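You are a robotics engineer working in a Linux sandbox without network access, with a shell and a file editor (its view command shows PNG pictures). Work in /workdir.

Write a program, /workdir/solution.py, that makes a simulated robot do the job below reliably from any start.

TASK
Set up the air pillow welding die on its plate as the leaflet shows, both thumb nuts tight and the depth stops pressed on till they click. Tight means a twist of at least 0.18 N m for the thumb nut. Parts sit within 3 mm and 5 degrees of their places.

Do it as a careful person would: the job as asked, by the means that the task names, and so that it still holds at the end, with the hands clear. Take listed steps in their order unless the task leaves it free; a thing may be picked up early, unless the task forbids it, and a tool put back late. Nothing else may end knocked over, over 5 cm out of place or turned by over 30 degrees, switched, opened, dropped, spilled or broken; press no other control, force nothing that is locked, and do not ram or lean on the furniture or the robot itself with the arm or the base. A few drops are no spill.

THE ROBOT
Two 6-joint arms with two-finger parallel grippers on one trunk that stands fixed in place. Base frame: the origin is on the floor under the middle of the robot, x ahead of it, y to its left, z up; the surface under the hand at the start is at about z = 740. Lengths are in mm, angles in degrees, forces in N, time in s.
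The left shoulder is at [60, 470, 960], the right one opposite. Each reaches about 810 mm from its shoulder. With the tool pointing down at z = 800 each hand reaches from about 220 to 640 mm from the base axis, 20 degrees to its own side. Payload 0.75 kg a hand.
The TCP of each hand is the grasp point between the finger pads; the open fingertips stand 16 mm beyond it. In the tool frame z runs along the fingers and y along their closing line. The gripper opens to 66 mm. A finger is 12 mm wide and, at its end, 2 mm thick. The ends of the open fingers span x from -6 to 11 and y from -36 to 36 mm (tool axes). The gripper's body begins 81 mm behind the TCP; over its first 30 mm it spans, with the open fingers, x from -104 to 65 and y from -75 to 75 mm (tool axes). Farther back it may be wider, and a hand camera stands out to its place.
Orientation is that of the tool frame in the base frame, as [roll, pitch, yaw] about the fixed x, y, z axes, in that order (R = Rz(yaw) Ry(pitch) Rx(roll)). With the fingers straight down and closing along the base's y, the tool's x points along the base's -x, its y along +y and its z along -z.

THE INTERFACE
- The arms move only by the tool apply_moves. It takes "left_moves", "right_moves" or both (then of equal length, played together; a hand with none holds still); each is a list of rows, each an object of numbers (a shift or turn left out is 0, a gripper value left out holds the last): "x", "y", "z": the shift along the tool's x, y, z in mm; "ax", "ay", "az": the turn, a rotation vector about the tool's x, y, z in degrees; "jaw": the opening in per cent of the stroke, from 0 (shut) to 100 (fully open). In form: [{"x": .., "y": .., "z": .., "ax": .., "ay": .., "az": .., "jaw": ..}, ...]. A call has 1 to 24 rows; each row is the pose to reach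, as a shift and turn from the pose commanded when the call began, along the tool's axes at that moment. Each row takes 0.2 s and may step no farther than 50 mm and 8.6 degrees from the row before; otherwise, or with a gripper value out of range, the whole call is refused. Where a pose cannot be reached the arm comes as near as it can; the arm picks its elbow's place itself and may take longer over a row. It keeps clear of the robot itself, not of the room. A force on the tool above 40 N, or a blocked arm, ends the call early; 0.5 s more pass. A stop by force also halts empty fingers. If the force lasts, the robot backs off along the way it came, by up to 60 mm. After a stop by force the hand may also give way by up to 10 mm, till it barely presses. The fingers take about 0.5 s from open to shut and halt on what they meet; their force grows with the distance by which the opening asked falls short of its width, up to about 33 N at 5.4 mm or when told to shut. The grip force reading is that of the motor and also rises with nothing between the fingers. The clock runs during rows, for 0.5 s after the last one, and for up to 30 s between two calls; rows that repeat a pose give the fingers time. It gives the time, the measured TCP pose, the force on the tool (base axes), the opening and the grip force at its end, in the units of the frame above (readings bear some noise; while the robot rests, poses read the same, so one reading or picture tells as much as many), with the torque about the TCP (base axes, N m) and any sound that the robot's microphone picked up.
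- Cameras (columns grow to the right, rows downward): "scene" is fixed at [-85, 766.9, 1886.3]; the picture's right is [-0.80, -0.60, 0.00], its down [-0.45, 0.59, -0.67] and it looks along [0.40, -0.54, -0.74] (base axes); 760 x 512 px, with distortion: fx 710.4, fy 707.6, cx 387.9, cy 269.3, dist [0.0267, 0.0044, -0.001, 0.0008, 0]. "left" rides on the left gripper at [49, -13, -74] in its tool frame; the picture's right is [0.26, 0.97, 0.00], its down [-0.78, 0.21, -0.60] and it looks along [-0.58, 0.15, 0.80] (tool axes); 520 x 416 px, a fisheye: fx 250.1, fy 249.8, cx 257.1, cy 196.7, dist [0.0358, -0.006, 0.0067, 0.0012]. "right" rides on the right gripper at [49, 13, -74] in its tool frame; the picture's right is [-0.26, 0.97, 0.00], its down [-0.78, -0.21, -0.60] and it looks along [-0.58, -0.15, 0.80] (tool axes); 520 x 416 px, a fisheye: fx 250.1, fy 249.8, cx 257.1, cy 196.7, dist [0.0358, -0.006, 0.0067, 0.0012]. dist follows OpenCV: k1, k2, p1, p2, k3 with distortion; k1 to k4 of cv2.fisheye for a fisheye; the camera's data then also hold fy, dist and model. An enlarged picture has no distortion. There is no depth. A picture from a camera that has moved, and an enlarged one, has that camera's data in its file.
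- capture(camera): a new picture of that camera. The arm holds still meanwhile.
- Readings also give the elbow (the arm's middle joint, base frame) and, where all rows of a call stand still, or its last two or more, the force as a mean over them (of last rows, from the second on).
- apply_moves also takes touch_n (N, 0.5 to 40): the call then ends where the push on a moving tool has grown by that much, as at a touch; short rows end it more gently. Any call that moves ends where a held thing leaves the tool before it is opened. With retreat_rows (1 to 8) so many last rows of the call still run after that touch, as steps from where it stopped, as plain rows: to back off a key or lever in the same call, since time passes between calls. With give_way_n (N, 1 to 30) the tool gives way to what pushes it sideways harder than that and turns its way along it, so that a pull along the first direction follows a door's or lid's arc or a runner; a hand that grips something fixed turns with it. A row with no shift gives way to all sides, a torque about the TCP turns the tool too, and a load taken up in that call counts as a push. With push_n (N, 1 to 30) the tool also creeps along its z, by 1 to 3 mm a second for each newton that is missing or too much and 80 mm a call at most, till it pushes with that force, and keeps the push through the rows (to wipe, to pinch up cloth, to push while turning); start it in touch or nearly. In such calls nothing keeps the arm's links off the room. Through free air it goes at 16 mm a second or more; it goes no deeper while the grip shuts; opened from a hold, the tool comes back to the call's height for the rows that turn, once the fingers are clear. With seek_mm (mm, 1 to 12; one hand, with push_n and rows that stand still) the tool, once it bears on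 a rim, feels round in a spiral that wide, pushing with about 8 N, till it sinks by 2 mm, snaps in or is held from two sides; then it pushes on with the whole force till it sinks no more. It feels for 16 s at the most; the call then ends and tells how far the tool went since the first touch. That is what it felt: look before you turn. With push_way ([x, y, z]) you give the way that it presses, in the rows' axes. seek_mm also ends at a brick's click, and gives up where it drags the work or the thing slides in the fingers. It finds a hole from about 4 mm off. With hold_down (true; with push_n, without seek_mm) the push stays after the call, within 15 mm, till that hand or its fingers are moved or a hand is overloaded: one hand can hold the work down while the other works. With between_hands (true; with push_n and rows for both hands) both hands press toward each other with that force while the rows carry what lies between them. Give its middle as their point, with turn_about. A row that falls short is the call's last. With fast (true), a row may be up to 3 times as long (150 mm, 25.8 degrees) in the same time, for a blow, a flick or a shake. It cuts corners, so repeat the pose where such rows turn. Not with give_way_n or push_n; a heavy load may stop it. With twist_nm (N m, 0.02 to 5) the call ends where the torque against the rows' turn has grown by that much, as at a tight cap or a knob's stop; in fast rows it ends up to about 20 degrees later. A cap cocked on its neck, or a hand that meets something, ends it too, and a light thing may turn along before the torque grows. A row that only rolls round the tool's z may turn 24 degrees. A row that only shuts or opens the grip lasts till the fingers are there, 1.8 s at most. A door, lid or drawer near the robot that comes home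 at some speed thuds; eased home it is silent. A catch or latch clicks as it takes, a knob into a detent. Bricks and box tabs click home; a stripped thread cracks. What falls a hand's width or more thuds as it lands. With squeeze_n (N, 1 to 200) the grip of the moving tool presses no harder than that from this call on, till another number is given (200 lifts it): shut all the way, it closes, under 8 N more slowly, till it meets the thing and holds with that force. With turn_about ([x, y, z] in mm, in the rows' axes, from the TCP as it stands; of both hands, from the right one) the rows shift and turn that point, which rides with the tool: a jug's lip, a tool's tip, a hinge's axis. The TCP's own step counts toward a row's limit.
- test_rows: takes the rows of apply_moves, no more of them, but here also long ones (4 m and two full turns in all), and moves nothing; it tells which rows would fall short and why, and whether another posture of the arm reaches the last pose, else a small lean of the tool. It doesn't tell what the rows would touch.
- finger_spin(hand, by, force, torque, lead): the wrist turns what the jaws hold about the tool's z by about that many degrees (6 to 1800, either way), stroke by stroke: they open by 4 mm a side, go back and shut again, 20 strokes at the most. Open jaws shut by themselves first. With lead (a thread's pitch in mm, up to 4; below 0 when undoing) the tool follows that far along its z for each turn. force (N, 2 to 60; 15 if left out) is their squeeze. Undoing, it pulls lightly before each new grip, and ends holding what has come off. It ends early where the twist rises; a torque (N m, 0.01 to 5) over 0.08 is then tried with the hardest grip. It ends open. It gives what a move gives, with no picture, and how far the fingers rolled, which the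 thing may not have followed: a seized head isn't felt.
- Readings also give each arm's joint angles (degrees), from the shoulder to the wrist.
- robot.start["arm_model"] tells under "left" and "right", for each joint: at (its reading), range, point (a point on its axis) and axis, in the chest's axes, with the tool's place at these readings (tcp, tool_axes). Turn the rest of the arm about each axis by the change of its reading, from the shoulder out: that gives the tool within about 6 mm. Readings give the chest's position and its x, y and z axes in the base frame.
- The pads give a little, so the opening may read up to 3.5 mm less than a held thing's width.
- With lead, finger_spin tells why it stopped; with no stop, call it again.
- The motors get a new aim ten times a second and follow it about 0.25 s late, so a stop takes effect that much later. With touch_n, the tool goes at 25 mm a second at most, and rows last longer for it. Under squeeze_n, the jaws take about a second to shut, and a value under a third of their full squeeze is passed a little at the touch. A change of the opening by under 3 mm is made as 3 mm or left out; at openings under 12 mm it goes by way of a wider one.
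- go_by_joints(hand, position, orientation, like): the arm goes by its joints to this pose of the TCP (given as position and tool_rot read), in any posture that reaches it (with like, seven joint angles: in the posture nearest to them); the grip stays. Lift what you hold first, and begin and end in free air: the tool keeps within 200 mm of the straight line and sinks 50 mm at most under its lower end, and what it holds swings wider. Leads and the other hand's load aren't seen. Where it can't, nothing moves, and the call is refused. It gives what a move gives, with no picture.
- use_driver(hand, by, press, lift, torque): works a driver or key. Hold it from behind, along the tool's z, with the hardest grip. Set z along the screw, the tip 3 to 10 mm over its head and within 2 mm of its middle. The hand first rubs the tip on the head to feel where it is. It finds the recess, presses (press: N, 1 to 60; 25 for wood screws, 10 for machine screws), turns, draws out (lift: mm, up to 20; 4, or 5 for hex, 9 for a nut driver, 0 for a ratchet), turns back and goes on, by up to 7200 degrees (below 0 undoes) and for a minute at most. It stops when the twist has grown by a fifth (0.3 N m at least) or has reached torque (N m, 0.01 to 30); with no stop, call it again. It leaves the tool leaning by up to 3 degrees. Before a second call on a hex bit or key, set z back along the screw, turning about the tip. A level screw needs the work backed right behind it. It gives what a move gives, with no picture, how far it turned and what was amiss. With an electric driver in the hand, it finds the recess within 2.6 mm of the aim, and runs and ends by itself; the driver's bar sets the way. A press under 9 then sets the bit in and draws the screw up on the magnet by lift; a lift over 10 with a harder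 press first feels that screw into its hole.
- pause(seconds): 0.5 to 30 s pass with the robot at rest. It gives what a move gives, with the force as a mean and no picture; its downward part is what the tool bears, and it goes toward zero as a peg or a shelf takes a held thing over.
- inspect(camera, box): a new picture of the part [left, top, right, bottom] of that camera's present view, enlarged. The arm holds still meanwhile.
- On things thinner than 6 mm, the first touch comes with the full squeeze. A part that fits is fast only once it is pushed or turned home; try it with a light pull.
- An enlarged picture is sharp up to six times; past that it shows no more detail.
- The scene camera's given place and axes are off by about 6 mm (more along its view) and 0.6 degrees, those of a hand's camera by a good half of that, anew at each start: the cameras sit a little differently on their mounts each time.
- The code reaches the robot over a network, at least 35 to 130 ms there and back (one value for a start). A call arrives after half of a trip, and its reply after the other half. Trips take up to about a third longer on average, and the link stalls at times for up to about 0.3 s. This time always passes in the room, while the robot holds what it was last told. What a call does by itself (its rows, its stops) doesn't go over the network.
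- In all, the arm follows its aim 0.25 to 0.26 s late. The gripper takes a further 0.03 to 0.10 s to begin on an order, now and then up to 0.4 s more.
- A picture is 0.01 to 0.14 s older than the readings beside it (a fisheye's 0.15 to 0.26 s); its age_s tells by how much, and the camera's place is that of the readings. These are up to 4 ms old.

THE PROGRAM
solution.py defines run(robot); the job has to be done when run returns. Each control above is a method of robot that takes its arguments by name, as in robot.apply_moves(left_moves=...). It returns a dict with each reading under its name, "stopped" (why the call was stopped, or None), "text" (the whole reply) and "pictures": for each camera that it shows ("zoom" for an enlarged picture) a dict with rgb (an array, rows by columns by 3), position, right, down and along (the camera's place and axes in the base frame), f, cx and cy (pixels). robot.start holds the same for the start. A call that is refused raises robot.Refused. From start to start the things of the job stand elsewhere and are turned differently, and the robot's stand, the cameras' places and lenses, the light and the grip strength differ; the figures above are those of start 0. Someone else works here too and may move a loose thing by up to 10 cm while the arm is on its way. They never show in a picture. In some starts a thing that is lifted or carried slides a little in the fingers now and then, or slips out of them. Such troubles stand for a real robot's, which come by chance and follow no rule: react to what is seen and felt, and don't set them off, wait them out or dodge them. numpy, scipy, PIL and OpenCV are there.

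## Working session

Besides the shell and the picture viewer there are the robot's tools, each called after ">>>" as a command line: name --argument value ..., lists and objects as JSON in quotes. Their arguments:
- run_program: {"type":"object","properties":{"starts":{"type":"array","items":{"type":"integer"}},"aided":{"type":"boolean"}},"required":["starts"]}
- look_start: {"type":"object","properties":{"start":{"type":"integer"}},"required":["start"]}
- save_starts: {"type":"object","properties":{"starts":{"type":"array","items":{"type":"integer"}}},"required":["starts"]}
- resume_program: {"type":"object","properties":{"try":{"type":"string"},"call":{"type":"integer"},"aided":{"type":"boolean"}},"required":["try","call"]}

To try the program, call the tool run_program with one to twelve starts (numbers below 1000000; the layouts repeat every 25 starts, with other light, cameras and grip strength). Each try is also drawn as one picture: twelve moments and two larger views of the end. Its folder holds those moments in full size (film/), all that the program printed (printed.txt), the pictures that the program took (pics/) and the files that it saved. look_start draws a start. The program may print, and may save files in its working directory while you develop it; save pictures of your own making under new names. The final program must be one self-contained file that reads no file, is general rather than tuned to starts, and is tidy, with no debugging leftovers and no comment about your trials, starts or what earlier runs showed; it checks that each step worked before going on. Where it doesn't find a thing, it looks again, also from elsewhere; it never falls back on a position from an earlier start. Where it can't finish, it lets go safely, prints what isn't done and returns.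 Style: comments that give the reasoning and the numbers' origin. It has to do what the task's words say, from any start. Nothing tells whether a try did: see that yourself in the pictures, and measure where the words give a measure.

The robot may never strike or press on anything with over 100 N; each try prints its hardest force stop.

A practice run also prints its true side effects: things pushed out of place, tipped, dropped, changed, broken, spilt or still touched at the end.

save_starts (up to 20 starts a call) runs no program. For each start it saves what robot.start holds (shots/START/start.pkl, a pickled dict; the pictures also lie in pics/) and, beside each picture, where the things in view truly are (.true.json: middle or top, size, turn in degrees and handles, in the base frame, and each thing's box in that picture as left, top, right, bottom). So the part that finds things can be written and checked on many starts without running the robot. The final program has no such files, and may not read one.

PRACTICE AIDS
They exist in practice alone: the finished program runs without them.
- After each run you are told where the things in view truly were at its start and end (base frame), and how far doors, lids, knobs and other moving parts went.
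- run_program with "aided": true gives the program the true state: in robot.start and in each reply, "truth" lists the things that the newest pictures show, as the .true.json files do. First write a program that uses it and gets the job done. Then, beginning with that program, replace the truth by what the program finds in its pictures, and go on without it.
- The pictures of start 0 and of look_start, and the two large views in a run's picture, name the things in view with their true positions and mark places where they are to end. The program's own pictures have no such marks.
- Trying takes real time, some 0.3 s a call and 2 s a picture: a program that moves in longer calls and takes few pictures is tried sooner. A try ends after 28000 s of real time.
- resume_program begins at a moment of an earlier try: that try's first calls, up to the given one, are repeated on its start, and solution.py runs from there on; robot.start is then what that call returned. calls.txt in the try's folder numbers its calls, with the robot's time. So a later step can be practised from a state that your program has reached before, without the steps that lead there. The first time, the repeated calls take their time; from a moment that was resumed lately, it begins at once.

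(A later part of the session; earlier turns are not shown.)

```bash
cd /workdir && cat src/vis.py
```

```text
from scipy.linalg import block_diag
from scipy.spatial import ConvexHull
from scipy.special import expit

# ---------------------------------------------------------------- shapes
class Piece:
    """A convex lump of one colour: its planes (for rays) and edges (for outlines)."""
    def __init__(self, points, colour):
        self.points, self.colour = np.array(points, float), colour
        hull = ConvexHull(self.points)
        self.planes, face = np.unique(np.round(hull.equations, 4) + 0.0, axis=0, return_inverse=True)
        face = face.ravel()
        edges = [(s[k - 1], s[k - 2], face[i], face[j])
                 for i, s in enumerate(hull.simplices) for k, j in enumerate(hull.neighbors[i])
                 if j > i and face[i] != face[j]]
        self.edges = np.array(edges)
        self.middle = (self.points.min(0) + self.points.max(0)) / 2
        self.radius = np.linalg.norm(self.points - self.middle, axis=1).max()


def box(x0, x1, y0, y1, z0, z1, colour, bevel=0.0):
    lo, hi = np.minimum([x0, y0, z0], [x1, y1, z1]), np.maximum([x0, y0, z0], [x1, y1, z1])
    signs = np.array([[i, j, k] for i in (-1, 1) for j in (-1, 1) for k in (-1, 1)])
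    return Piece([(lo + hi) / 2 + s * ((hi - lo) / 2 - bevel * (1 - e)) for s in signs for e in np.eye(3)], colour)


def peg(x, y, r, z0, z1, colour, top=0.0, foot=0.0):
    a = np.radians(np.arange(0, 360, 10))
    rings = [(r - foot, z0), (r, z0 + foot), (r, z1 - top), (r - top, z1)]
    return Piece([(x + q * np.cos(t), y + q * np.sin(t), z) for q, z in rings for t in a], colour)


def hole(x, r, z):
    """The mouth of a hole, as a thin disc that is darker than the face around it."""
    return peg(x, 0, r, z - 0.1, z + 0.02, 'hole')


def arc_wall(x, y, r0, r1, z0, z1, n=9):
    a = np.radians(np.linspace(0, 90, n + 1))
    return [Piece([(x + r * np.cos(t), y + r * np.sin(t), z) for r in (r0, r1) for t in a[i:i + 2] for z in (z0, z1)],
                  'brass') for i in range(n)]


def rule(half):
    return [box(-half, half, -7.85, 7.85, 0, 8, 'brass', 1.1), box(-half, half, -2.85, 2.85, 6, 34, 'brass', 0.7)]


def finger(side):
    """One finger in the tip frame at zero opening: a wedge whose face toes in by 6 degrees, and its round root."""
    wedge = [(5, 0, 0), (-5, 0, 0), (5, 1.5, 0), (-5, 1.5, 0),
             (19.9, 5, -50), (-23, 5, -50), (14.6, 24.3, -50), (-23, 24.3, -50)]
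    root = [(x, y, z) for x in (-23, 14) for y, z in ((5, -50), (24, -50), (31, -56), (34, -66), (30, -88), (9, -88))]
    return [Piece([(x, side * y, z) for x, y, z in part], 'dark') for part in (wedge, root)]


FINGERS = {side: finger(side) for side in (-1, 1)}
# The rest of the hand in the tip frame: the fingers' rail, the camera in use, and the block opposite to it.
HAND_BODY = [box(-24, 18, -75, 75, -118, -90, 'dark'), box(32, 60, -26, 26, -110, -86, 'dark'),
             box(-124, -20, -27, 27, -152, -106, 'dark'), box(-30, 30, -40, 40, -230, -116, 'dark')]
SHAPES = {
    'corner': [box(-17, 17, -17, 17, 0, 8, 'brass', 1.1)] + arc_wall(-17, -17, 23, 29, 6, 34),
    'long': rule(102.8),
    'short': rule(47.8),
    'ring': [peg(0, 0, 15, 0, 26, 'brass', 0.7, 1.2), hole(0, 11, 26)],
    'button': [peg(0, 0, 9, 0, 26, 'brass', 0.7, 1.2), hole(0, 4.3, 26)],
    'bar': [box(-71, 71, -10, 10, 0, 10, 'blue', 0.3), hole(0, 4.9, 10), hole(45, 3.7, 10), hole(-45, 3.7, 10)],
    'nut': [peg(0, 0, 12.8, 0, 14, 'red', 1.4, 1.4), hole(0, 4.2, 14)],
    'stop': [peg(0, 0, 9, 0, 24, 'pale', 0.8, 0.8)],
    # The plate's outer sides mirror the mat, so they count as green.
    'plate': [box(-99, 99, -171, 171, 0, 10, 'pale')]
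             + [box(83.5 * s, 99.8 * s, -171.8, 171.8, 9, 18, 'pale') for s in (-1, 1)]
             + [box(-90, 90, 138.5 * s, 171.8 * s, 9, 18, 'pale') for s in (-1, 1)]
             + [box(99.8 * s, 100 * s, -172, 172, 0, 17.8, 'green') for s in (-1, 1)]
             + [box(-100, 100, 171.8 * s, 172 * s, 0, 17.8, 'green') for s in (-1, 1)]
             + [box(-66.5, 66.5, -103.5, 103.5, 9, 18, 'pale'), box(-48.5, 48.5, -121.5, 121.5, 9, 18, 'pale')]
             + [peg(x, y, 3, 17, 26, 'dark', 1.4) for x in (-45, 45) for y in (-55, 55)]
             + [peg(x, 0, 4, 17, 30, 'dark', 1.3) for x in (-42, 0, 42)]
             + [peg(50 * s, 156 * s, 4, 17, 30, 'dark', 1.3) for s in (-1, 1)]
             + [peg(-26, 99, 10.6, 17, 28, 'dark', 1.3)]
             + [peg(0, y, 4, 17, 39, 'pale', 1.2) for y in (-55, 55)],
}


# ---------------------------------------------------------------- pictures
class View:
    """A picture with its lens; `pose` is where the camera is believed to be."""
    def __init__(self, picture, camera_pose=None, mat=None):
        self.rgb = picture['rgb'].astype(np.float32)
        self.f = np.array([picture['f'], picture.get('fy', picture['f'])])
        self.c = np.array([picture['cx'], picture['cy']])
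        self.model, self.dist = picture.get('model'), picture.get('dist')
        axes = np.stack([picture[k] for k in ('right', 'down', 'along')], 1)
        self.given = pose(Rot.from_matrix(axes).as_matrix(), picture['position'])
        self.pose = self.given if camera_pose is None else camera_pose
        self.zoom, self.fingers = self.f[0] / 250, []
        self.gain = np.float32([0.6, 1, 0.85] / (table_colour(self.rgb) if mat is None else mat))

    def project(self, P):
        P = (P - self.pose[:3, 3]) @ self.pose[:3, :3]
        r = np.maximum(np.hypot(P[..., 0], P[..., 1]), 1e-9)
        t = np.minimum(np.arctan2(r, P[..., 2]), 1.4)
        if self.model == 'fisheye':
            t = t * np.polyval([*self.dist[::-1], 1], t * t)
        else:
            t = np.tan(t)
        return self.c + self.f * P[..., :2] * (t / r)[..., None]

    def at(self, uv):
        uv = uv.astype(np.float32)
        return cv2.remap(self.rgb, uv[..., 0], uv[..., 1], cv2.INTER_LINEAR)

    def inside(self, uv, margin=3):
        h, w = self.rgb.shape[:2]
        ok = (uv > margin).all(-1) & (uv[..., 0] < w - 1 - margin) & (uv[..., 1] < h - 1 - margin)
        if self.model == 'fisheye':
            ok &= np.linalg.norm(uv - self.c, axis=-1) < 258
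        return ok


def move(T, P):
    return P @ T[:3, :3].T + T[:3, 3]


def first_hits(eye, rays, bodies):
    """Distance and colour of what each ray from `eye` meets first among bodies (pieces, pose)."""
    depth, colour = np.full(len(rays), np.inf), np.full(len(rays), 'green', dtype=object)
    for pieces, T in bodies:
        o, d = move(inv(T), eye), rays @ T[:3, :3]
        for p in pieces:
            to = p.middle - o
            near = np.flatnonzero(to @ to - np.maximum(d @ to, 0) ** 2 < p.radius ** 2 + 1)
            if not len(near):
                continue
            slope = d[near] @ p.planes[:, :3].T
            slope[slope == 0] = 1e-12
            t = -(p.planes[:, :3] @ o + p.planes[:, 3]) / slope
            enter, leave = np.where(slope < 0, t, -np.inf).max(1), np.where(slope > 0, t, np.inf).min(1)
            hit = (enter < leave) & (enter > 0) & (enter < depth[near])
            depth[near[hit]], colour[near[hit]] = enter[hit], p.colour
    return depth, colour


def unit(v):
    return v / np.linalg.norm(v, axis=-1, keepdims=True)


def outline(view, bodies, others=(), spacing=4.0):
    """Visible points where the bodies' colour should end: places, outward normals, colours in and out."""
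    eye = view.pose[:3, 3]
    P, N, inner = [], [], []
    for pieces, T in bodies:
        o = move(inv(T), eye)
        for p in pieces:
            front = p.planes[:, :3] @ o + p.planes[:, 3] > 0
            e = p.edges[front[p.edges[:, 2]] != front[p.edges[:, 3]]]
            if not len(e):
                continue
            a, along = p.points[e[:, 0]], p.points[e[:, 1]] - p.points[e[:, 0]]
            angle = np.linalg.norm(unit(a + along - o) - unit(a - o), axis=1)
            ends = np.r_[0, np.cumsum(angle)]
            at = np.arange(0.5, ends[-1] * view.f[0] / spacing) * spacing / view.f[0]
            i = np.minimum(np.searchsorted(ends, at) - 1, len(e) - 1)
            q = a[i] + along[i] * ((at - ends[i]) / angle[i])[:, None]
            n = unit(np.cross(along[i], q - o))
            n *= np.sign(((q - p.points.mean(0)) * n).sum(1))[:, None]
            P.append(move(T, q)), N.append(n @ T[:3, :3].T)
            inner += [p.colour] * len(q)
    if not P:
        return [np.zeros(0)] * 4
    P, N, inner = np.vstack(P), np.vstack(N), np.array(inner, dtype=object)
    keep = view.inside(view.project(P))
    P, N, inner = P[keep], N[keep], inner[keep]
    far = np.linalg.norm(P - eye, axis=1)
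    px = (far / view.f[0])[:, None]
    everything = list(bodies) + list(others)
    d_out, outer = first_hits(eye, unit(P + 1.5 * px * N - eye), everything)
    d_in, seen = first_hits(eye, unit(P - 0.7 * px * N - eye), everything)
    keep = (seen == inner) & (outer != inner) & (d_out > far - 1.5) & (np.isfinite(d_in))
    return P[keep], N[keep], inner[keep], outer[keep]


def table_colour(rgb):
    """Mean colour of the green mat, which serves as the reference for white balance and brightness."""
    c = rgb[::4, ::4].reshape(-1, 3).astype(float)
    mat = c[(c[:, 0] < 0.78 * c[:, 1]) & (c[:, 2] < 1.02 * c[:, 1]) & (c[:, 2] > 0.65 * c[:, 1]) & (c[:, 1] > 50)]
    return np.median(mat, axis=0) if len(mat) > 50 else None


def likeness(c):
    """How much each white-balanced colour (the mat reads 0.6, 1, 0.85) looks like each material, 0 to 1."""
    r, g, b = c[..., 0] + 0.02, c[..., 1] + 0.02, c[..., 2] + 0.02
    v, rg, bg = np.maximum(np.maximum(r, g), b), np.log(r / g), np.log(b / g)
    step = lambda x, at, width: expit((x - at) / width)
    lit = step(v, 0.3, 0.05)
    red = step(rg, 0.6, 0.08) * step(bg, -0.6, 0.1)
    blue = step(bg, 0.26, 0.04) * step(-rg, 0.16, 0.04)
    brass = step(-bg, 0.4, 0.06) * step(rg, -0.4, 0.06) * (1 - red) * step(v, 0.12, 0.02)
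    rest = (1 - red) * (1 - blue) * (1 - brass)
    green = rest * step(-rg, 0.27, 0.05)
    return {'red': red, 'blue': blue, 'brass': brass, 'green': green * step(v, 0.2, 0.04),
            'pale': (rest - green) * step(v, 0.45, 0.08), 'dark': (rest - green * lit) * step(-v, -0.55, 0.08)}


def find_edges(view, P, N, inner, outer, span):
    """Searches `span` px along each outline normal for the step from the inner to the outer colour."""
    uv = view.project(P)
    t = unit(view.project(P + 0.1 * np.cross(N, unit(P - view.pose[:3, 3]))) - uv)
    n = np.stack([t[:, 1], -t[:, 0]], 1)
    n *= np.sign((n * (view.project(P + 0.1 * N) - uv)).sum(1))[:, None]
    s = np.arange(-span - 3, span + 3.1, 0.5)
    line = uv[:, None] + n[:, None] * s[:, None]
    c = sum(view.at(line + k * t[:, None]) for k in (-1, 0, 1)) / 3 * view.gain
    like = likeness(c)
    like['hole'] = np.clip(1.6 - 2 * c.sum(2) / (c.sum(2).max(1, keepdims=True) + 0.01), 0, 1)
    # Seen at a grazing angle over the plate, brass mirrors it and is only a little yellower than the plate is.
    blueness = np.log((c[..., 2] + 0.05) / (c[..., 0] + 0.05))
    tinted = expit((blueness.max(1, keepdims=True) - blueness - 0.13) / 0.025) * (outer == 'pale')[:, None]
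    like['brass'] = np.maximum(like['brass'], tinted)
    is_in, is_out = np.zeros(c.shape[:2]), np.zeros(c.shape[:2])
    for name, m in like.items():
        is_in[inner == name], is_out[outer == name] = m[inner == name], m[outer == name]
    slope = np.linalg.norm(c[:, 2:] - c[:, :-2], axis=2)[:, 4:-4]
    fits = np.clip(is_in[:, 1:-9] - is_in[:, 9:-1], 0, 1) * (0.3 + 0.7 * is_out[:, 9:-1]) * view.inside(line[:, 5:-5])
    s = s[5:-5]
    score = fits * np.sqrt(slope) * np.exp(-0.5 * (s / span) ** 2)
    i = 1 + np.argmax(score[:, 1:-1], axis=1)
    k = np.arange(len(P))
    # The centre of the colour slope around the best step gives the edge to a fraction of a pixel.
    j = np.clip(i[:, None] + np.arange(-3, 4), 0, len(s) - 1)
    w = slope[k[:, None], j] ** 3 + 1e-12
    at = (w * s[j]).sum(1) / w.sum(1)
    # Light spills over into the darker side, by about 0.3 px at a black and white edge.
    inside, outside = c[k, i].sum(1), c[k, i + 10].sum(1)
    at -= 0.4 * (inside - outside) / (inside + outside + 0.1)
    return uv + n * at[:, None], n, fits[k, i] > 0.2


def twist(T):
    return np.r_[T[:3, 3], rotvec(T[:3, :3])]


def untwist(x):
    return pose(rotm(x[3:]), x[:3])


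class Fit:
    """Pose of a rigid thing, with its covariance (own axes; mm, degrees) and the share of its outline found."""
    def __init__(self, T, cov, share, count):
        self.T, self.cov, self.share, self.count = T, cov, share, count


def fit_pose(views, group, T0, sigma, others=(), spans=(12, 6, 3, 2), start=None):
    """Fits a group of (pieces, offset) to the pictures, beginning at T0, which is trusted to `sigma`."""
    T, swell = T0 if start is None else start, 0.0
    # A seventh unknown lets all edges lie a little wide or narrow, as gloss makes them: 0.2 mm is likely.
    prior = block_diag(np.diag(1 / np.square(sigma)) if np.ndim(sigma) == 1 else np.linalg.inv(sigma), 1 / 0.2 ** 2)
    for span in spans:
        seen, total = [], 0
        for view in views:
            P, N, inner, outer = outline(view, [(p, T @ o) for p, o in group], view.fingers + list(others))
            total += len(P)
            if len(P):
                uv, n, ok = find_edges(view, P, N, inner, outer, span * view.zoom ** 0.7)
                seen.append((view, move(inv(T), P[ok]), uv[ok], n[ok]))
        if sum(len(s[1]) for s in seen) < 6:
            return Fit(T, np.linalg.inv(prior)[:6, :6], 0.0, 0)
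        for scale in (span / 2, span / 3, span / 4, span / 5):
            J, res, w = [], [], []
            for view, Q, uv, n in seen:
                at = view.project(move(T, Q))
                g = np.stack([((view.project(move(T, Q + 0.05 * e)) - at) * n).sum(1) / 0.05 for e in np.eye(3)], 1)
                J.append(np.c_[g, np.radians(np.cross(Q, g)), np.linalg.norm(g, axis=1)])
                res.append(((at - uv) * n).sum(1) + swell * J[-1][:, 6])
                w.append(1 / (view.zoom * (1 + (res[-1] / (scale * view.zoom ** 0.7)) ** 2)) ** 2)
            J, res, w = np.vstack(J), np.concatenate(res), np.concatenate(w)
            # Neighbouring points share their errors, so each counts as good to 1 px of the whole picture only.
            H = J.T @ (w[:, None] * J) + prior
            change = -np.linalg.solve(H, J.T @ (w * res) + prior @ np.r_[twist(inv(T0) @ T), swell])
            T, swell = T @ untwist(change[:6]), swell + change[6]
    good = sum(int((np.abs(r) < 1.2 * view.zoom ** 0.4).sum())
               for (view, *_), r in zip(seen, np.split(res, np.cumsum([len(s[1]) for s in seen]))))
    fit = Fit(T, np.linalg.inv(H)[:6, :6], good / total, good)
    fit.seen, fit.res, fit.w, fit.swell = seen, res, w, swell  # dev
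    return fit
```

```bash
cd /workdir && cat src/core.py
```

```text
# ---------------------------------------------------------------- calibration
class Calibration:
    """Kalman filter over each arm's errors and the plate's place, fed by what the hand cameras see.

    Per arm: six joint offsets, the camera's shift and turn on its mount, and a shift of the shoulder.
    The table top at z = 740 fixes the height and the level of the frame.
    """
    ARM = [1.0, 1.2, 1.2, 2, 2, 2] + [3.5] * 3 + [0.35] * 3 + [4] * 3
    AT = {'left': 0, 'right': 15}

    def __init__(self, start):
        self.x = np.zeros(33)
        self.P = np.diag(np.square(self.ARM * 2 + [20, 20, 5]))
        self.mount = {h: inv(read_pose(start, h)) @ View(start['pictures'][h], mat=np.ones(3)).given for h in SIDE}

    def errors(self, hand, x=None):
        return (self.x if x is None else x)[self.AT[hand]:][:15]

    def tip(self, hand, q, x=None):
        e = self.errors(hand, x)
        return pose(p=e[12:]) @ fk(hand, q + e[:6]) @ TIP

    def camera_in_tip(self, hand, x=None):
        return inv(TIP) @ self.mount[hand] @ untwist(self.errors(hand, x)[6:12])

    def camera(self, hand, q, x=None):
        return self.tip(hand, q, x) @ self.camera_in_tip(hand, x)

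    def joints(self, hand, T):
        """Joint readings at which the tip truly is at T, or None where that is out of reach."""
        e = self.errors(hand)
        q = ik(hand, pose(p=-e[12:]) @ T @ inv(TIP))
        return None if q is None else q - e[:6]

    def plate(self, x=None):
        x = self.x if x is None else x
        return pose(rz(x[32]), (x[30], x[31], TABLE))

    def loosen_plate(self, mm, degrees):
        self.P[30:, 30:] += np.diag(np.square([mm, mm, degrees]))

    def slope(self, model, x):
        back = inv(model(x))
        return np.stack([twist(back @ model(x + 0.01 * e)) / 0.01 for e in np.eye(len(x))], 1)

    def doubt(self, model, noise):
        """Covariance of the pose that `model` predicts, with the `noise` that no parameter explains."""
        J = self.slope(model, self.x)
        return J @ self.P @ J.T + np.diag(np.square(noise))

    def learn(self, model, noise, seen, cov):
        """Takes in a pose that was fitted with doubt(model, noise) as its prior."""
        x = self.x
        for _ in range(2):
            J = self.slope(model, x)
            S = J @ self.P @ J.T + np.diag(np.square(noise))
            K = self.P @ J.T @ np.linalg.inv(S)
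            x = self.x + K @ (twist(inv(model(x)) @ seen) + J @ (x - self.x))
        w, V = np.linalg.eigh(S - cov)
        self.x, self.P = x, self.P - K @ (V * np.maximum(w, 0)) @ V.T @ K.T


# ---------------------------------------------------------------- arms
class Trouble(Exception):
    """A step did not work out."""


class Arm:
    """One arm, moved by the true pose of the middle of its fingertips."""
    # Friction lets each joint rest this many degrees to either side of where gravity alone would hold it:
    # PLAY after a long move, SLACK after a short one.
    PLAY = np.array([0.25, 0.72, 0.5, 0.15, 0.15, 0.3])
    SLACK = np.array([0.2, 0.65, 0.32, 0.09, 0.08, 0.22])

    def __init__(self, rig, hand):
        self.rig, self.hand, self.cal = rig, hand, rig.cal
        self.aim = self.goal = self.q
        self.mat = self.lens = None
        self.mass = 0.0

    def joints_at(self, T):
        """The pose reading resolves the joints more finely than their own readings do."""
        coarse, fine = read_q(self.rig.reading, self.hand), ik(self.hand, T)
        return coarse if fine is None or np.abs(fine - coarse).max() > 2 else fine

    @property
    def q(self):
        return self.joints_at(read_pose(self.rig.reading, self.hand))

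    @property
    def tip(self):
        return self.cal.tip(self.hand, self.q)

    @property
    def width(self):
        return self.rig.reading[self.hand + '_width']

    def sag(self, q):
        """Degrees by which the weight of arm and load bends shoulder and elbow; it goes with their levers."""
        upper = UPPER @ [np.cos(np.radians(q[1])), np.sin(np.radians(q[1]))]
        fore = FORE * np.cos(np.radians(q[1] + q[2] - 90))
        hand = 100 * np.cos(np.radians(q[1] + q[2] + q[4] - 90))
        elbow = (1.3 + 1.5 * self.mass) * fore + (1 + 3.2 * self.mass) * hand
        return np.array([0, (2.2 + 1.5 * self.mass) * upper + elbow, elbow, 0, 0, 0]) / 700

    def joints_for(self, T):
        q = self.cal.joints(self.hand, T)
        if q is None:
            raise Trouble('a pose is out of reach')
        return q

    def send(self, aim):
        T = fk(self.hand, aim)
        reply = self.rig.call('go_by_joints', hand=self.hand, position=T[:3, 3].tolist(),
                              orientation=Rot.from_matrix(T[:3, :3]).as_euler('xyz', degrees=True).tolist(),
                              like=np.insert(aim, 2, 0).tolist())
        return self.sent(aim, reply)

    def sent(self, aim, reply):
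        self.aim = aim
        if reply['stopped']:
            self.aim = self.goal = self.q
        return reply

    def rows(self, aims, jaw=None, **options):
        back, rows = inv(fk(self.hand, self.aim)), []
        for aim in aims:
            rows.append(dict(zip(('x', 'y', 'z', 'ax', 'ay', 'az'), twist(back @ fk(self.hand, aim)).round(3).tolist())))
            if jaw is not None:
                rows[-1]['jaw'] = jaw
        reply = self.rig.call('apply_moves', **{self.hand + '_moves': rows}, **options)
        return self.sent(aims[-1], reply)

    def go(self, T):
        """Goes to T, aiming beyond it by what sag and friction will take away."""
        self.goal = goal = self.joints_for(T)
        return self.send(goal - self.sag(goal) + self.PLAY * np.clip((goal - self.q) / 0.3, -1, 1))

    def step(self, T, gain=0.8):
        """A short move to T: each joint's aim takes up its slack, then adds the way and most of the last miss."""
        q, goal = self.q, self.joints_for(T)
        d = goal - self.goal + gain * (self.goal - q)
        way = np.sign(d) * (np.abs(d) > 0.03)
        self.goal = goal
        self.send(self.aim + way * np.maximum(self.SLACK + way * (q - self.aim - self.sag(q)), 0) + d)
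        return self.rig.call('pause', seconds=0.5)  # the joints are still coming to rest when a move returns

    def miss(self, T, points=np.zeros((1, 3))):
        """How far the worst of some points of the tip frame is from its place: sideways, and too high."""
        d = move(self.tip, points) - move(T, points)
        return np.linalg.norm(d[:, :2], axis=1).max(), d[:, 2].mean()

    def settle(self, T, sideways, height, points=np.zeros((1, 3)), tries=12):
        for _ in range(tries):
            off, high = self.miss(T, points)
            if off < sideways and abs(high) < height:
                return True
            self.step(T)
            sideways *= 1.04
        return False

    def jaws(self, opening, **options):
        return self.rows([self.aim], jaw=float(np.clip(opening / 0.66, 0, 100)), **options)

    def look(self, at=None, size=0):
        """The whole picture, or an enlarged one of `size` mm around the point `at`, with the camera's true pose."""
        if at is None:
            time.sleep(0.3)  # a fisheye's picture is up to 0.26 s old
            picture = self.rig.call('capture', camera=self.hand)['pictures'][self.hand]
            mat = table_colour(picture['rgb'])
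            self.mat, self.lens = self.mat if mat is None else mat, picture
        else:
            whole = View(self.lens, self.cal.camera(self.hand, self.q), self.mat)
            half = np.clip(size * whole.f[0] / np.linalg.norm(at - whole.pose[:3, 3]) / 2, 44, 200)
            u, v = np.clip(whole.project(at), half, np.array(whole.rgb.shape[1::-1]) - half)
            box = [int(u - half), int(v - half), int(u + half), int(v + half)]
            picture = self.rig.call('inspect', camera=self.hand, box=box)['pictures']['zoom']
        view = View(picture, mat=self.mat)
        view.hand, view.width = self.hand, self.width
        view.q = self.joints_at(view.given @ inv(self.cal.mount[self.hand]))
        return self.rig.place(view)


def fingers(tip, width):
    return [(FINGERS[s], tip @ pose(p=(0, s * width / 2, 0))) for s in (-1, 1)]


class Rig:
    def __init__(self, robot):
        self.robot, self.reading = robot, robot.start
        self.cal = Calibration(robot.start)
        self.arms = {h: Arm(self, h) for h in SIDE}

    def call(self, name, **options):
        reply = getattr(self.robot, name)(**options)
        if 'left_position' in reply:
            self.reading = reply
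        return reply

    def place(self, view):
        """Gives a view the pose that the calibration now holds for it."""
        view.tip = self.cal.tip(view.hand, view.q)
        view.pose = view.tip @ self.cal.camera_in_tip(view.hand)
        view.fingers = fingers(view.tip, view.width)
        return view

    def see_fingers(self, view):
        """The fingertips in the picture tell how the camera sits on its mount."""
        model, noise = (lambda x: inv(self.cal.camera_in_tip(view.hand, x))), [0.3, 0.2, 0.3, 0.15, 0.15, 0.15]
        self.place(view)
        group = [(pieces[:1], T) for pieces, T in fingers(np.eye(4), view.width)]
        view.fingers = [(pieces[1:], T) for pieces, T in view.fingers]
        fit = fit_pose([view], group, view.tip, self.cal.doubt(model, noise), spans=(24, 12, 6, 3, 2))
        if fit.share > 0.5:
            self.cal.learn(model, noise, inv(view.pose) @ fit.T, fit.cov)
        return fit

    def see_plate(self, views, group, others=()):
        """Fits the plate, with what is on it, to pictures from one pose and learns from that."""
        first = views[0]
        model = lambda x: inv(self.cal.camera(first.hand, first.q, x)) @ self.cal.plate(x)
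        noise = [0.5, 0.5, 0.6, 0.1, 0.1, 0.1]
        for view in views:
            self.place(view)
        doubt = self.cal.doubt(model, noise)
        spans = (25, 16, 10, 6, 3, 2) if np.trace(doubt[:3, :3]) > 25 else (8, 4, 2, 2)
        fit = fit_pose(views, group, self.cal.plate(), doubt, others, spans)
        if fit.share > 0.5 and fit.count > 40:
            seen = inv(first.pose) @ fit.T
            self.cal.learn(model, noise, seen, fit.cov)
            for view in views:
                self.place(view)
            fit.T = first.pose @ seen
        return fit
```

```bash
cd /workdir && cat src/job1.py src/job2.py
```

```text
# ---------------------------------------------------------------- finding things
CELL = 2.0
ON_TABLE = [8, 8, 0.7, 0.3, 0.3, 12]


def clear_of_fingers(view):
    mask = np.ones(view.rgb.shape[:2], np.uint8)
    for pieces, T in view.fingers:
        for p in pieces:
            a, b = p.points[p.edges[:, 0]], p.points[p.edges[:, 1]]
            uv = view.project(move(T, np.vstack([a + (b - a) * k for k in np.linspace(0, 1, 6)])))
            cv2.fillConvexPoly(mask, cv2.convexHull(uv.astype(np.int32)), 0)
    return cv2.erode(mask, np.ones((7, 7)))


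def votes(views, P):
    """For each material, in how many views each of the points P shows it."""
    total = {}
    for view in views:
        uv = view.project(P).astype(np.float32)
        sample = lambda image: cv2.remap(image.astype(np.float32), uv[..., 0], uv[..., 1], cv2.INTER_LINEAR)
        weight = view.inside(uv) * sample(clear_of_fingers(view)) * (np.linalg.norm(P - view.pose[:3, 3], axis=-1) < 480)
        like = likeness(view.rgb * view.gain)
        like['green'] *= view.rgb[..., 1] * view.gain[1] > 0.45  # the robot's black parts mirror the mat dimly
        for name, image in like.items():
            total[name] = total.get(name, 0) + weight * sample(image)
    return total


def best_views(views, point, count=3):
    """The views that show a point nearest and clear of the fingers."""
    def worth(view):
        uv = view.project(point + np.array([[0, 0, 0], [12, 0, 0], [-12, 0, 0], [0, 12, 0], [0, -12, 0], [0, 0, 20]]))
        uv = uv[view.inside(uv, 8)].astype(int)
        return clear_of_fingers(view)[uv[:, 1], uv[:, 0]].sum() / np.linalg.norm(point - view.pose[:3, 3])
    return sorted(views, key=worth, reverse=True)[:count]


def guesses(colour, centre, length, angle):
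    """Kinds and poses that could make a blob of that colour and length."""
    for kind, pieces in SHAPES.items():
        size = np.ptp(np.vstack([p.points for p in pieces]), axis=0)
        if kind != 'plate' and pieces[0].colour == colour and 0.6 * size[0] - 6 < length < 1.3 * size[0] + 25:
            for turn in range(0, 360, 45) if kind == 'corner' else (0,):
                yield kind, pose(rz(angle + turn), centre)


def identify(views, colour, cells, others):
    """The kind and pose that fit a blob best, or None."""
    (x, y), (a, b), angle = cv2.minAreaRect(cells.astype(np.float32))
    centre = np.array([x, y, TABLE])
    near = best_views(views, centre + [0, 0, 8])
    fits = [(fit_pose(near, [(SHAPES[kind], np.eye(4))], T, ON_TABLE, others, (10, 5, 3, 2)), kind)
            for kind, T in guesses(colour, centre, max(a, b), angle + 90 * (b > a))]
    fits = [(fit, kind) for fit, kind in fits if fit.count > 15]
    return max(fits, key=lambda f: f[0].share) if fits else None


# ---------------------------------------------------------------- planning
def cloud(pieces, step):
    """Points all over the pieces' surface."""
    points = []
    for p in pieces:
        axes = [np.linspace(a, b, int((b - a) / step) + 2) for a, b in zip(p.points.min(0), p.points.max(0))]
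        grid = np.stack(np.meshgrid(*axes), -1).reshape(-1, 3)
        depth = (grid @ p.planes[:, :3].T + p.planes[:, 3]).max(1)
        points += [grid[(depth < 0.01) & (depth > -step)], p.points]
        if len(p.edges) < 40:
            points += [np.linspace(a, b, int(np.linalg.norm(b - a) / step) + 2) for a, b in p.points[p.edges[:, :2]]]
    return np.vstack(points)


CLOUDS = {kind: cloud(pieces, 1.7) for kind, pieces in SHAPES.items()}
FINGER_CLOUD = {s: cloud(FINGERS[s][:1], 3.5) for s in (-1, 1)}
ROOT_CLOUD = {s: cloud(FINGERS[s][1:], 10) for s in (-1, 1)}
BODY_CLOUD = cloud(HAND_BODY, 14)


class Relief:
    """The height of all that stands on the table, also widened by some safety margins."""
    CORNER, SIZE = np.array([100.0, -700.0]), (450, 700)

    def __init__(self, bodies, clutter=None):
        top = np.full(self.SIZE, TABLE, np.float32) if clutter is None else clutter.copy()
        for kind, T in bodies:
            P = move(T, CLOUDS[kind])
            np.maximum.at(top, self.cells(P), P[:, 2].astype(np.float32))
        self.top = {r: cv2.dilate(top, cv2.getStructuringElement(cv2.MORPH_ELLIPSE, (r + 1, r + 1))) for r in (2, 6, 12, 24)}

    @classmethod
    def cells(cls, P):
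        return tuple(np.clip(np.rint((P[..., :2] - cls.CORNER) / CELL).astype(int), 0, np.array(cls.SIZE) - 1).T)

    @classmethod
    def grid(cls):
        return np.stack(np.meshgrid(*map(np.arange, cls.SIZE), indexing='ij'), -1) * CELL + cls.CORNER

    def gap(self, P, margin):
        return (P[:, 2] - self.top[margin][self.cells(P)]).min()


def hand_points(width):
    shift = {s: np.array([0, s * width / 2, 0]) for s in (-1, 1)}
    return (np.vstack([FINGER_CLOUD[s] + shift[s] for s in shift]),
            np.vstack([ROOT_CLOUD[s] + shift[s] for s in shift] + [BODY_CLOUD]))


def lifted(T, height):
    return pose(p=(0, 0, height)) @ T


class Hold:
    """A way to hold a part: the tip's pose in the part's frame, the width there and the opening to come with."""
    def __init__(self, point, azimuth, tilt, width, extra=0.0):
        self.T, self.tilt, self.width, self.extra = pose(tool(azimuth, tilt), point), tilt, width, extra
        self.points = {spare: hand_points(width + spare) for spare in (7, 14)}


TILTS = (0, 8, -8, 16, -16, 24, -24, 32, -32, 38, 44, 50)
# The fingertips reach 12 mm down a part, or to 3 mm over the underside of a low one.
HOLDS = {
    'corner': [Hold((1.4, 1.4, 22), a, t, 6, abs(t) / 8) for a in (135, -45) for t in TILTS[:5]],
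    'long': [Hold((0, 0, 22), 0, t, 6) for t in TILTS],
    'short': [Hold((0, 0, 22), 0, t, 6) for t in TILTS],
    'ring': [Hold((0, 0, 14), 0, t, 30) for t in TILTS],
    'button': [Hold((0, 0, 14), 0, t, 18) for t in TILTS],
    'stop': [Hold((0, 0, 12), 0, t, 18) for t in TILTS],
    'bar': [Hold((0, 0, 3 + abs(t) / 15), 0, t, 20) for t in TILTS],
    'nut': [Hold((-3.6, 0, 3), 0, 0, 26)] + [Hold((0, 0, 4 + abs(t) / 15), 0, t, 26) for t in TILTS[1:]],
}
TURNS = {kind: [pose(rz(a)) for a in range(0, 360, {'corner': 360, 'long': 180, 'short': 180, 'bar': 180}.get(kind, 15))]
         for kind in HOLDS}


def leaning(edge, angle, shift, height):
    """A part tipped by `angle` towards a point of its lower edge, which is shifted that way and raised."""
    edge = np.r_[edge, 0.0]
    way = unit(edge)
    return pose(p=edge + shift * way + [0, 0, height]) @ pose(rotm(angle * np.cross([0, 0, 1], way))) @ pose(p=-edge)


def way_in(kind, side=1):
    """Poses over the seat by which a part goes in, each with the gain at which the arm holds to it.

    Pockets and channel are 8 mm deep, square-edged and only 1 mm wider than the feet. So a foot comes in
    tipped and 2.5 mm short, dips its low edge in, is slid against the wall and then set level. A rule
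    does the same lengthwise first, to get between the corners' walls.
    """
    if kind == 'corner':
        return [(leaning((17, 17), *step), gain) for step, gain in (
            ((8, -3.2, 12), 0.8), ((8, -3.2, 4.5), 0.8), ((8, 2.5, 4.5), 0.8), ((3, 2, 3), 0.3), ((0, 1, -1), 0.3))]
    if kind in ('long', 'short'):
        half = CLOUDS[kind][:, 0].max()
        pitch = np.degrees(4.5 / half)
        return ([(leaning((half, 0), *step), 0.8) for step in ((pitch, -3, 38), (pitch, -3, 29.5), (pitch, 2, 29.5), (0, 1.5, 26))]
                + [(leaning((0, 8 * side), *step), gain) for step, gain in (
                    ((6, -2.5, 19), 0.5), ((12, -2.5, 12), 0.8), ((12, -2.5, 5), 0.8), ((12, 2, 5), 0.8),
                    ((5, 2, 3), 0.3), ((0, 1, -1), 0.3))])
    heights = {'ring': (13, 6, -1), 'button': (15, 8, -1), 'stop': (15, 8, 3), 'bar': (29, 23, 16, 9, 3, -1), 'nut': (14, 9)}
    return [(pose(p=(0, 0, h)), 0.8 if h == heights[kind][0] else 0.5) for h in heights[kind]]


class Place:
    """Where a part belongs in the plate's frame, and how the part lies there once it is in."""
    def __init__(self, kind, x, y, z, yaw=0):
        self.kind, self.T, self.seat = kind, pose(rz(yaw), (x, y, z)), None


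def leaflet():
    """The places in the leaflet's order."""
    return ([Place('corner', 66 * i, 121 * j, 10, yaw) for i, j, yaw in ((1, 1, 0), (-1, 1, 90), (-1, -1, 180), (1, -1, -90))]
            + [Place('long', 75 * s, 0, 10, -90 * s) for s in (1, -1)]
            + [Place('short', 0, 130 * s, 10, 90 - 90 * s) for s in (1, -1)]
            + [Place('ring', -26, 99, 18)]
            + [Place('button', x, 0, 18) for x in (0, 42, -42)]
            + [Place('bar', 0, y, 18) for y in (55, -55)]
            + [Place('nut', 0, y, 28) for y in (55, -55)]
            + [Place('stop', 50 * s, 156 * s, 18) for s in (1, -1)])


def strain(q):
    """How awkward a posture is: a straight elbow or wrist, or a joint near its end."""
    if q is None or q[2] < 32 or q[2] > 170 or not 10 < q[4] < 120 or q[1] > 66 or np.abs(q[[3, 5]]).max() > 165:
        return np.inf
    return max(0, 50 - q[2]) / 12 + max(0, 25 - q[4]) / 8 + max(0, abs(q[5]) - 145) / 10 + abs(q[3]) / 60


class Planner:
    """Rates ways for a hand to stand at a part, among the other things."""
    def __init__(self, cal, relief):
        self.cal, self.relief = cal, relief

    def rate(self, hand, kind, T, hold, spare):
        """The best of the part's like turns for this hold: its cost, and the part's pose in that turn."""
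        options = []
        for turn in TURNS[kind]:
            tip = T @ turn @ hold.T
            cost = strain(self.cal.joints(hand, tip))
            if cost < np.inf:
                options.append((cost + 6 * (1 - tip[2, 2] ** 2), T @ turn, tip))
        best = np.inf, None
        for cost, turned, tip in sorted(options, key=lambda o: o[0]):
            if cost >= best[0]:
                break
            tips, body = (move(tip, P) for P in hold.points[spare])
            if self.relief.gap(tips, 2) < 0.5 or self.relief.gap(body, 6) < 6:
                continue
            cost += 1.0 * (self.relief.gap(tips, 6) < 0.5) + 0.3 * (self.relief.gap(tips, 12) < 0.5)
            cost += 1.0 * (self.relief.gap(body, 12) < 14) + 0.1 * strain(self.cal.joints(hand, lifted(tip, 55)))
            if cost < best[0]:
                best = cost, turned
        return best

    def ways(self, kind, T, spare, holds=None):
        """Cost and pose for each hand and hold that can work on a part at T."""
        rated = {(hand, hold): self.rate(hand, kind, T, hold, spare)
                 for hand, hold in holds or [(hand, hold) for hand in SIDE for hold in HOLDS[kind]]}
        return {key: way for key, way in rated.items() if way[0] < np.inf}


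class Carry:
    def __init__(self, cost, hand=None, hold=None, start=None, end=None):
        self.cost, self.hand, self.hold, self.start, self.end = cost, hand, hold, start, end


def best_carry(takes, puts):
    options = [Carry(takes[k][0] + puts[k][0] + k[1].extra, *k, takes[k][1], puts[k][1]) for k in takes if k in puts]
    return min(options, key=lambda c: c.cost, default=Carry(np.inf))
```

```bash
cd /workdir && cat src/job3.py
```

```text
# ---------------------------------------------------------------- the bench
class Part:
    def __init__(self, kind, T):
        self.kind, self.T = kind, T


def alone(kind):
    return [(SHAPES[kind], np.eye(4))]


def stand(hand, x, y, z, azimuth=0, tilt=0):
    """A pose given for the left hand, mirrored for the right one."""
    return pose(tool(azimuth * SIDE[hand], tilt), (x, y * SIDE[hand], z))


NOTHING = np.zeros((0, 3))
PARK = (280, 480, 960)
PLATE_LOOKS = [(350, 150, 950), (440, 250, 950), (500, 130, 860, -45), (480, 140, 880, -130), (520, 40, 880, -60, 25)]
TABLE_LOOKS = [(560, 270, 950), (680, 330, 900, -20, 30), (600, 430, 930, 0, 15), (470, 440, 950), (330, 430, 950),
               (300, 280, 950, 20)]


class Bench:
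    """What stands where, and how the arms get about without touching it."""
    def __init__(self, robot):
        self.rig = Rig(robot)
        self.cal, self.arms = self.rig.cal, self.rig.arms
        self.loose, self.places = [], leaflet()
        self.clutter = self.free = self.home = None

    def seated(self):
        return [(p.kind, self.cal.plate() @ p.seat) for p in self.places if p.seat is not None]

    def bodies(self, skip=None, plate=True):
        return ([(p.kind, p.T) for p in self.loose if p is not skip] + self.seated()
                + [('plate', self.cal.plate())] * plate)

    def shapes(self, point, skip=None, plate=True):
        """The bodies that may hide something around a point."""
        return [(SHAPES[kind], T) for kind, T in self.bodies(skip, plate) if np.linalg.norm(T[:3, 3] - point) < 300]

    def relief(self, skip=None):
        return Relief(self.bodies(skip), self.clutter)

    def see_plate(self, views, held=()):
        fit = self.rig.see_plate(views, alone('plate'), self.shapes(self.cal.plate()[:3, 3], plate=False) + list(held))
        note('plate', share=fit.share, count=fit.count, x=self.cal.x.copy())  # dev
        return fit.share > 0.5 and fit.count > 40

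    def find_plate(self, view):
        """Searches a picture for a pale rectangle of the plate's size with mat around it."""
        P = np.dstack([Relief.grid()[::3, ::3], np.full((150, 234), TABLE + 16)])
        seen, scores = votes([view], P), []
        offsets = np.stack(np.meshgrid(*[np.arange(-38, 39) * 3 * CELL] * 2, indexing='ij'), -1)
        for yaw in range(-90, 90, 4):
            out = (np.abs(offsets @ rz(yaw)[:2, :2]) - [100, 172]).max(-1)
            score = sum(cv2.filter2D(image, -1, mask / mask.sum(), borderType=cv2.BORDER_CONSTANT) for image, mask in (
                (seen['pale'] + seen['brass'] - seen['green'], (out < 0) & (out > -40)),
                (seen['green'] - seen['pale'], (out > 0) & (out < 25))))
            scores.append((score.max(), *P[np.unravel_index(score.argmax(), score.shape)][:2], yaw))
        before = self.cal.x.copy(), self.cal.P.copy()
        self.cal.x[30:] = max(scores)[1:]
        self.cal.P[30:], self.cal.P[:, 30:] = 0, 0
        self.cal.loosen_plate(20, 5)
        if self.see_plate([view]):
            return True
        self.cal.x, self.cal.P = before
        return False

    def orient_plate(self, views):
        """Only the dark boss, or the valve ring on it, tells the plate's ends apart."""
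        seen = votes(views, move(self.cal.plate(), np.array([[[-26, 99, 24], [26, -99, 24]]])))
        boss = (seen['dark'] + seen['brass'] - seen['pale'])[0]
        self.cal.x[32] = wrap(self.cal.x[32] + 180 * (boss[0] < boss[1]))

    def calibrate_cameras(self):
        for hand, arm in self.arms.items():
            arm.go(stand(hand, *PARK))
        for arm in self.arms.values():
            arm.jaws(66)
            self.rig.see_fingers(arm.look())
            arm.jaws(20)
            self.rig.see_fingers(arm.look(arm.tip[:3, 3], 60))
            arm.jaws(66)

    def survey(self):
        """Looks at the plate, which also calibrates the arms, and then over all the table."""
        views = []
        for hand, arm in self.arms.items():
            for look in PLATE_LOOKS + TABLE_LOOKS:
                arm.go(stand(hand, *look))
                views.append(arm.look())
                if self.home is None:
                    self.home = self.cal.plate() if self.find_plate(views[-1]) else None
                elif look in PLATE_LOOKS:
                    self.see_plate(views[-1:])
            arm.go(stand(hand, *PARK))
        if self.home is None:
            raise Trouble('the plate is not to be seen')
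        views = [self.rig.place(view) for view in views]
        self.orient_plate(views)
        self.home = self.cal.plate()
        self.scan(views)

    def scan(self, views):
        """Finds the loose parts, the bare mat and the clutter: a spot is taken if no view shows mat there."""
        P = np.dstack([Relief.grid(), np.full(Relief.SIZE, TABLE + 4)])
        seen = votes(views, P)
        off_plate = (np.abs(move(inv(self.cal.plate()), P)[..., :2]) > [104, 176]).any(-1)
        against = {'brass': ('green', 'blue', 'red'), 'blue': ('green', 'red'), 'red': ('green', 'blue'), 'pale': ('green', 'blue', 'red', 'brass')}
        self.loose = []
        for colour, rivals in against.items():
            mask = (seen[colour] > 1.2) & (sum(seen[r] for r in rivals) < 0.25 * seen[colour]) & off_plate
            mask = cv2.morphologyEx(mask.astype(np.uint8), cv2.MORPH_CLOSE, np.ones((3, 3)))
            count, label = cv2.connectedComponents(cv2.morphologyEx(mask, cv2.MORPH_OPEN, np.ones((3, 3))))
            for cells in (P[label == i][:, :2] for i in range(1, count)):
                found = identify(views, colour, cells, self.shapes(np.r_[cells[0], TABLE])) if 15 < len(cells) < 2000 else None
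                note('blob', colour=colour, at=cells.mean(0), n=len(cells), found=found and (found[1], found[0].share, found[0].count))  # dev
                if found and found[0].share > 0.55:
                    self.loose.append(Part(found[1], found[0].T))
        known = Relief(self.bodies()).top[24] > TABLE + 1
        self.free = (seen['green'] > 0.5) | known
        other = (sum(seen.values()) > 0.8) & ~self.free & (P[..., 0] > 320) & (np.abs(P[..., 1]) < 560)
        inward = cv2.distanceTransform(cv2.morphologyEx(other.astype(np.uint8), cv2.MORPH_OPEN, np.ones((3, 3))), cv2.DIST_L2, 3)
        # An unknown thing is taken to be as high as a part at its edge, and to rise inward as the leaflet does.
        self.clutter = (TABLE + np.minimum(34 * (inward > 0) + 2.5 * CELL * inward, 300)).astype(np.float32)

    def travel(self, arm, T, load=NOTHING):
        """Goes to T by the joints, over higher waypoints where the straight way would come too low."""
        for other in self.arms.values():
            if other is not arm and np.linalg.norm(other.tip[:3, 3] - stand(other.hand, *PARK)[:3, 3]) > 30:
                self.follow(other, stand(other.hand, *PARK))
        self.follow(arm, T, load)

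    def follow(self, arm, T, load=NOTHING):
        relief, points = self.relief(), np.vstack([*hand_points(arm.width), load])[::3]

        def clear(a, b):
            qa, qb = arm.joints_for(a), arm.joints_for(b)
            between = np.linspace(qa, qb, int(np.abs(qb - qa).max() / 1.5) + 3)[1:-1]
            return min(relief.gap(move(self.cal.tip(arm.hand, q), points), 12) for q in between) > 12

        def raised(a, height):
            """Higher, and as much nearer to the shoulder as the arm's length calls for."""
            a, inward = lifted(a, height), unit(np.r_[[60, 470 * SIDE[arm.hand]] - a[:2, 3], 0])
            while reach(arm.hand, a @ inv(TIP)) > 590:
                a = pose(p=5 * inward) @ a
            return a

        here = arm.tip
        for up, down in ((0, 0), (0, 25), (25, 0), (25, 25), (50, 50), (90, 90), (140, 140)):
            stops = [here] + [raised(here, up)] * (up > 0) + [raised(T, down)] * (down > 0) + [T]
            if clear(stops[up > 0], stops[-1 - (down > 0)]):
                break
        for stop in stops[1:]:
            if arm.go(stop)['stopped']:
                raise Trouble('the arm was stopped on its way')
```

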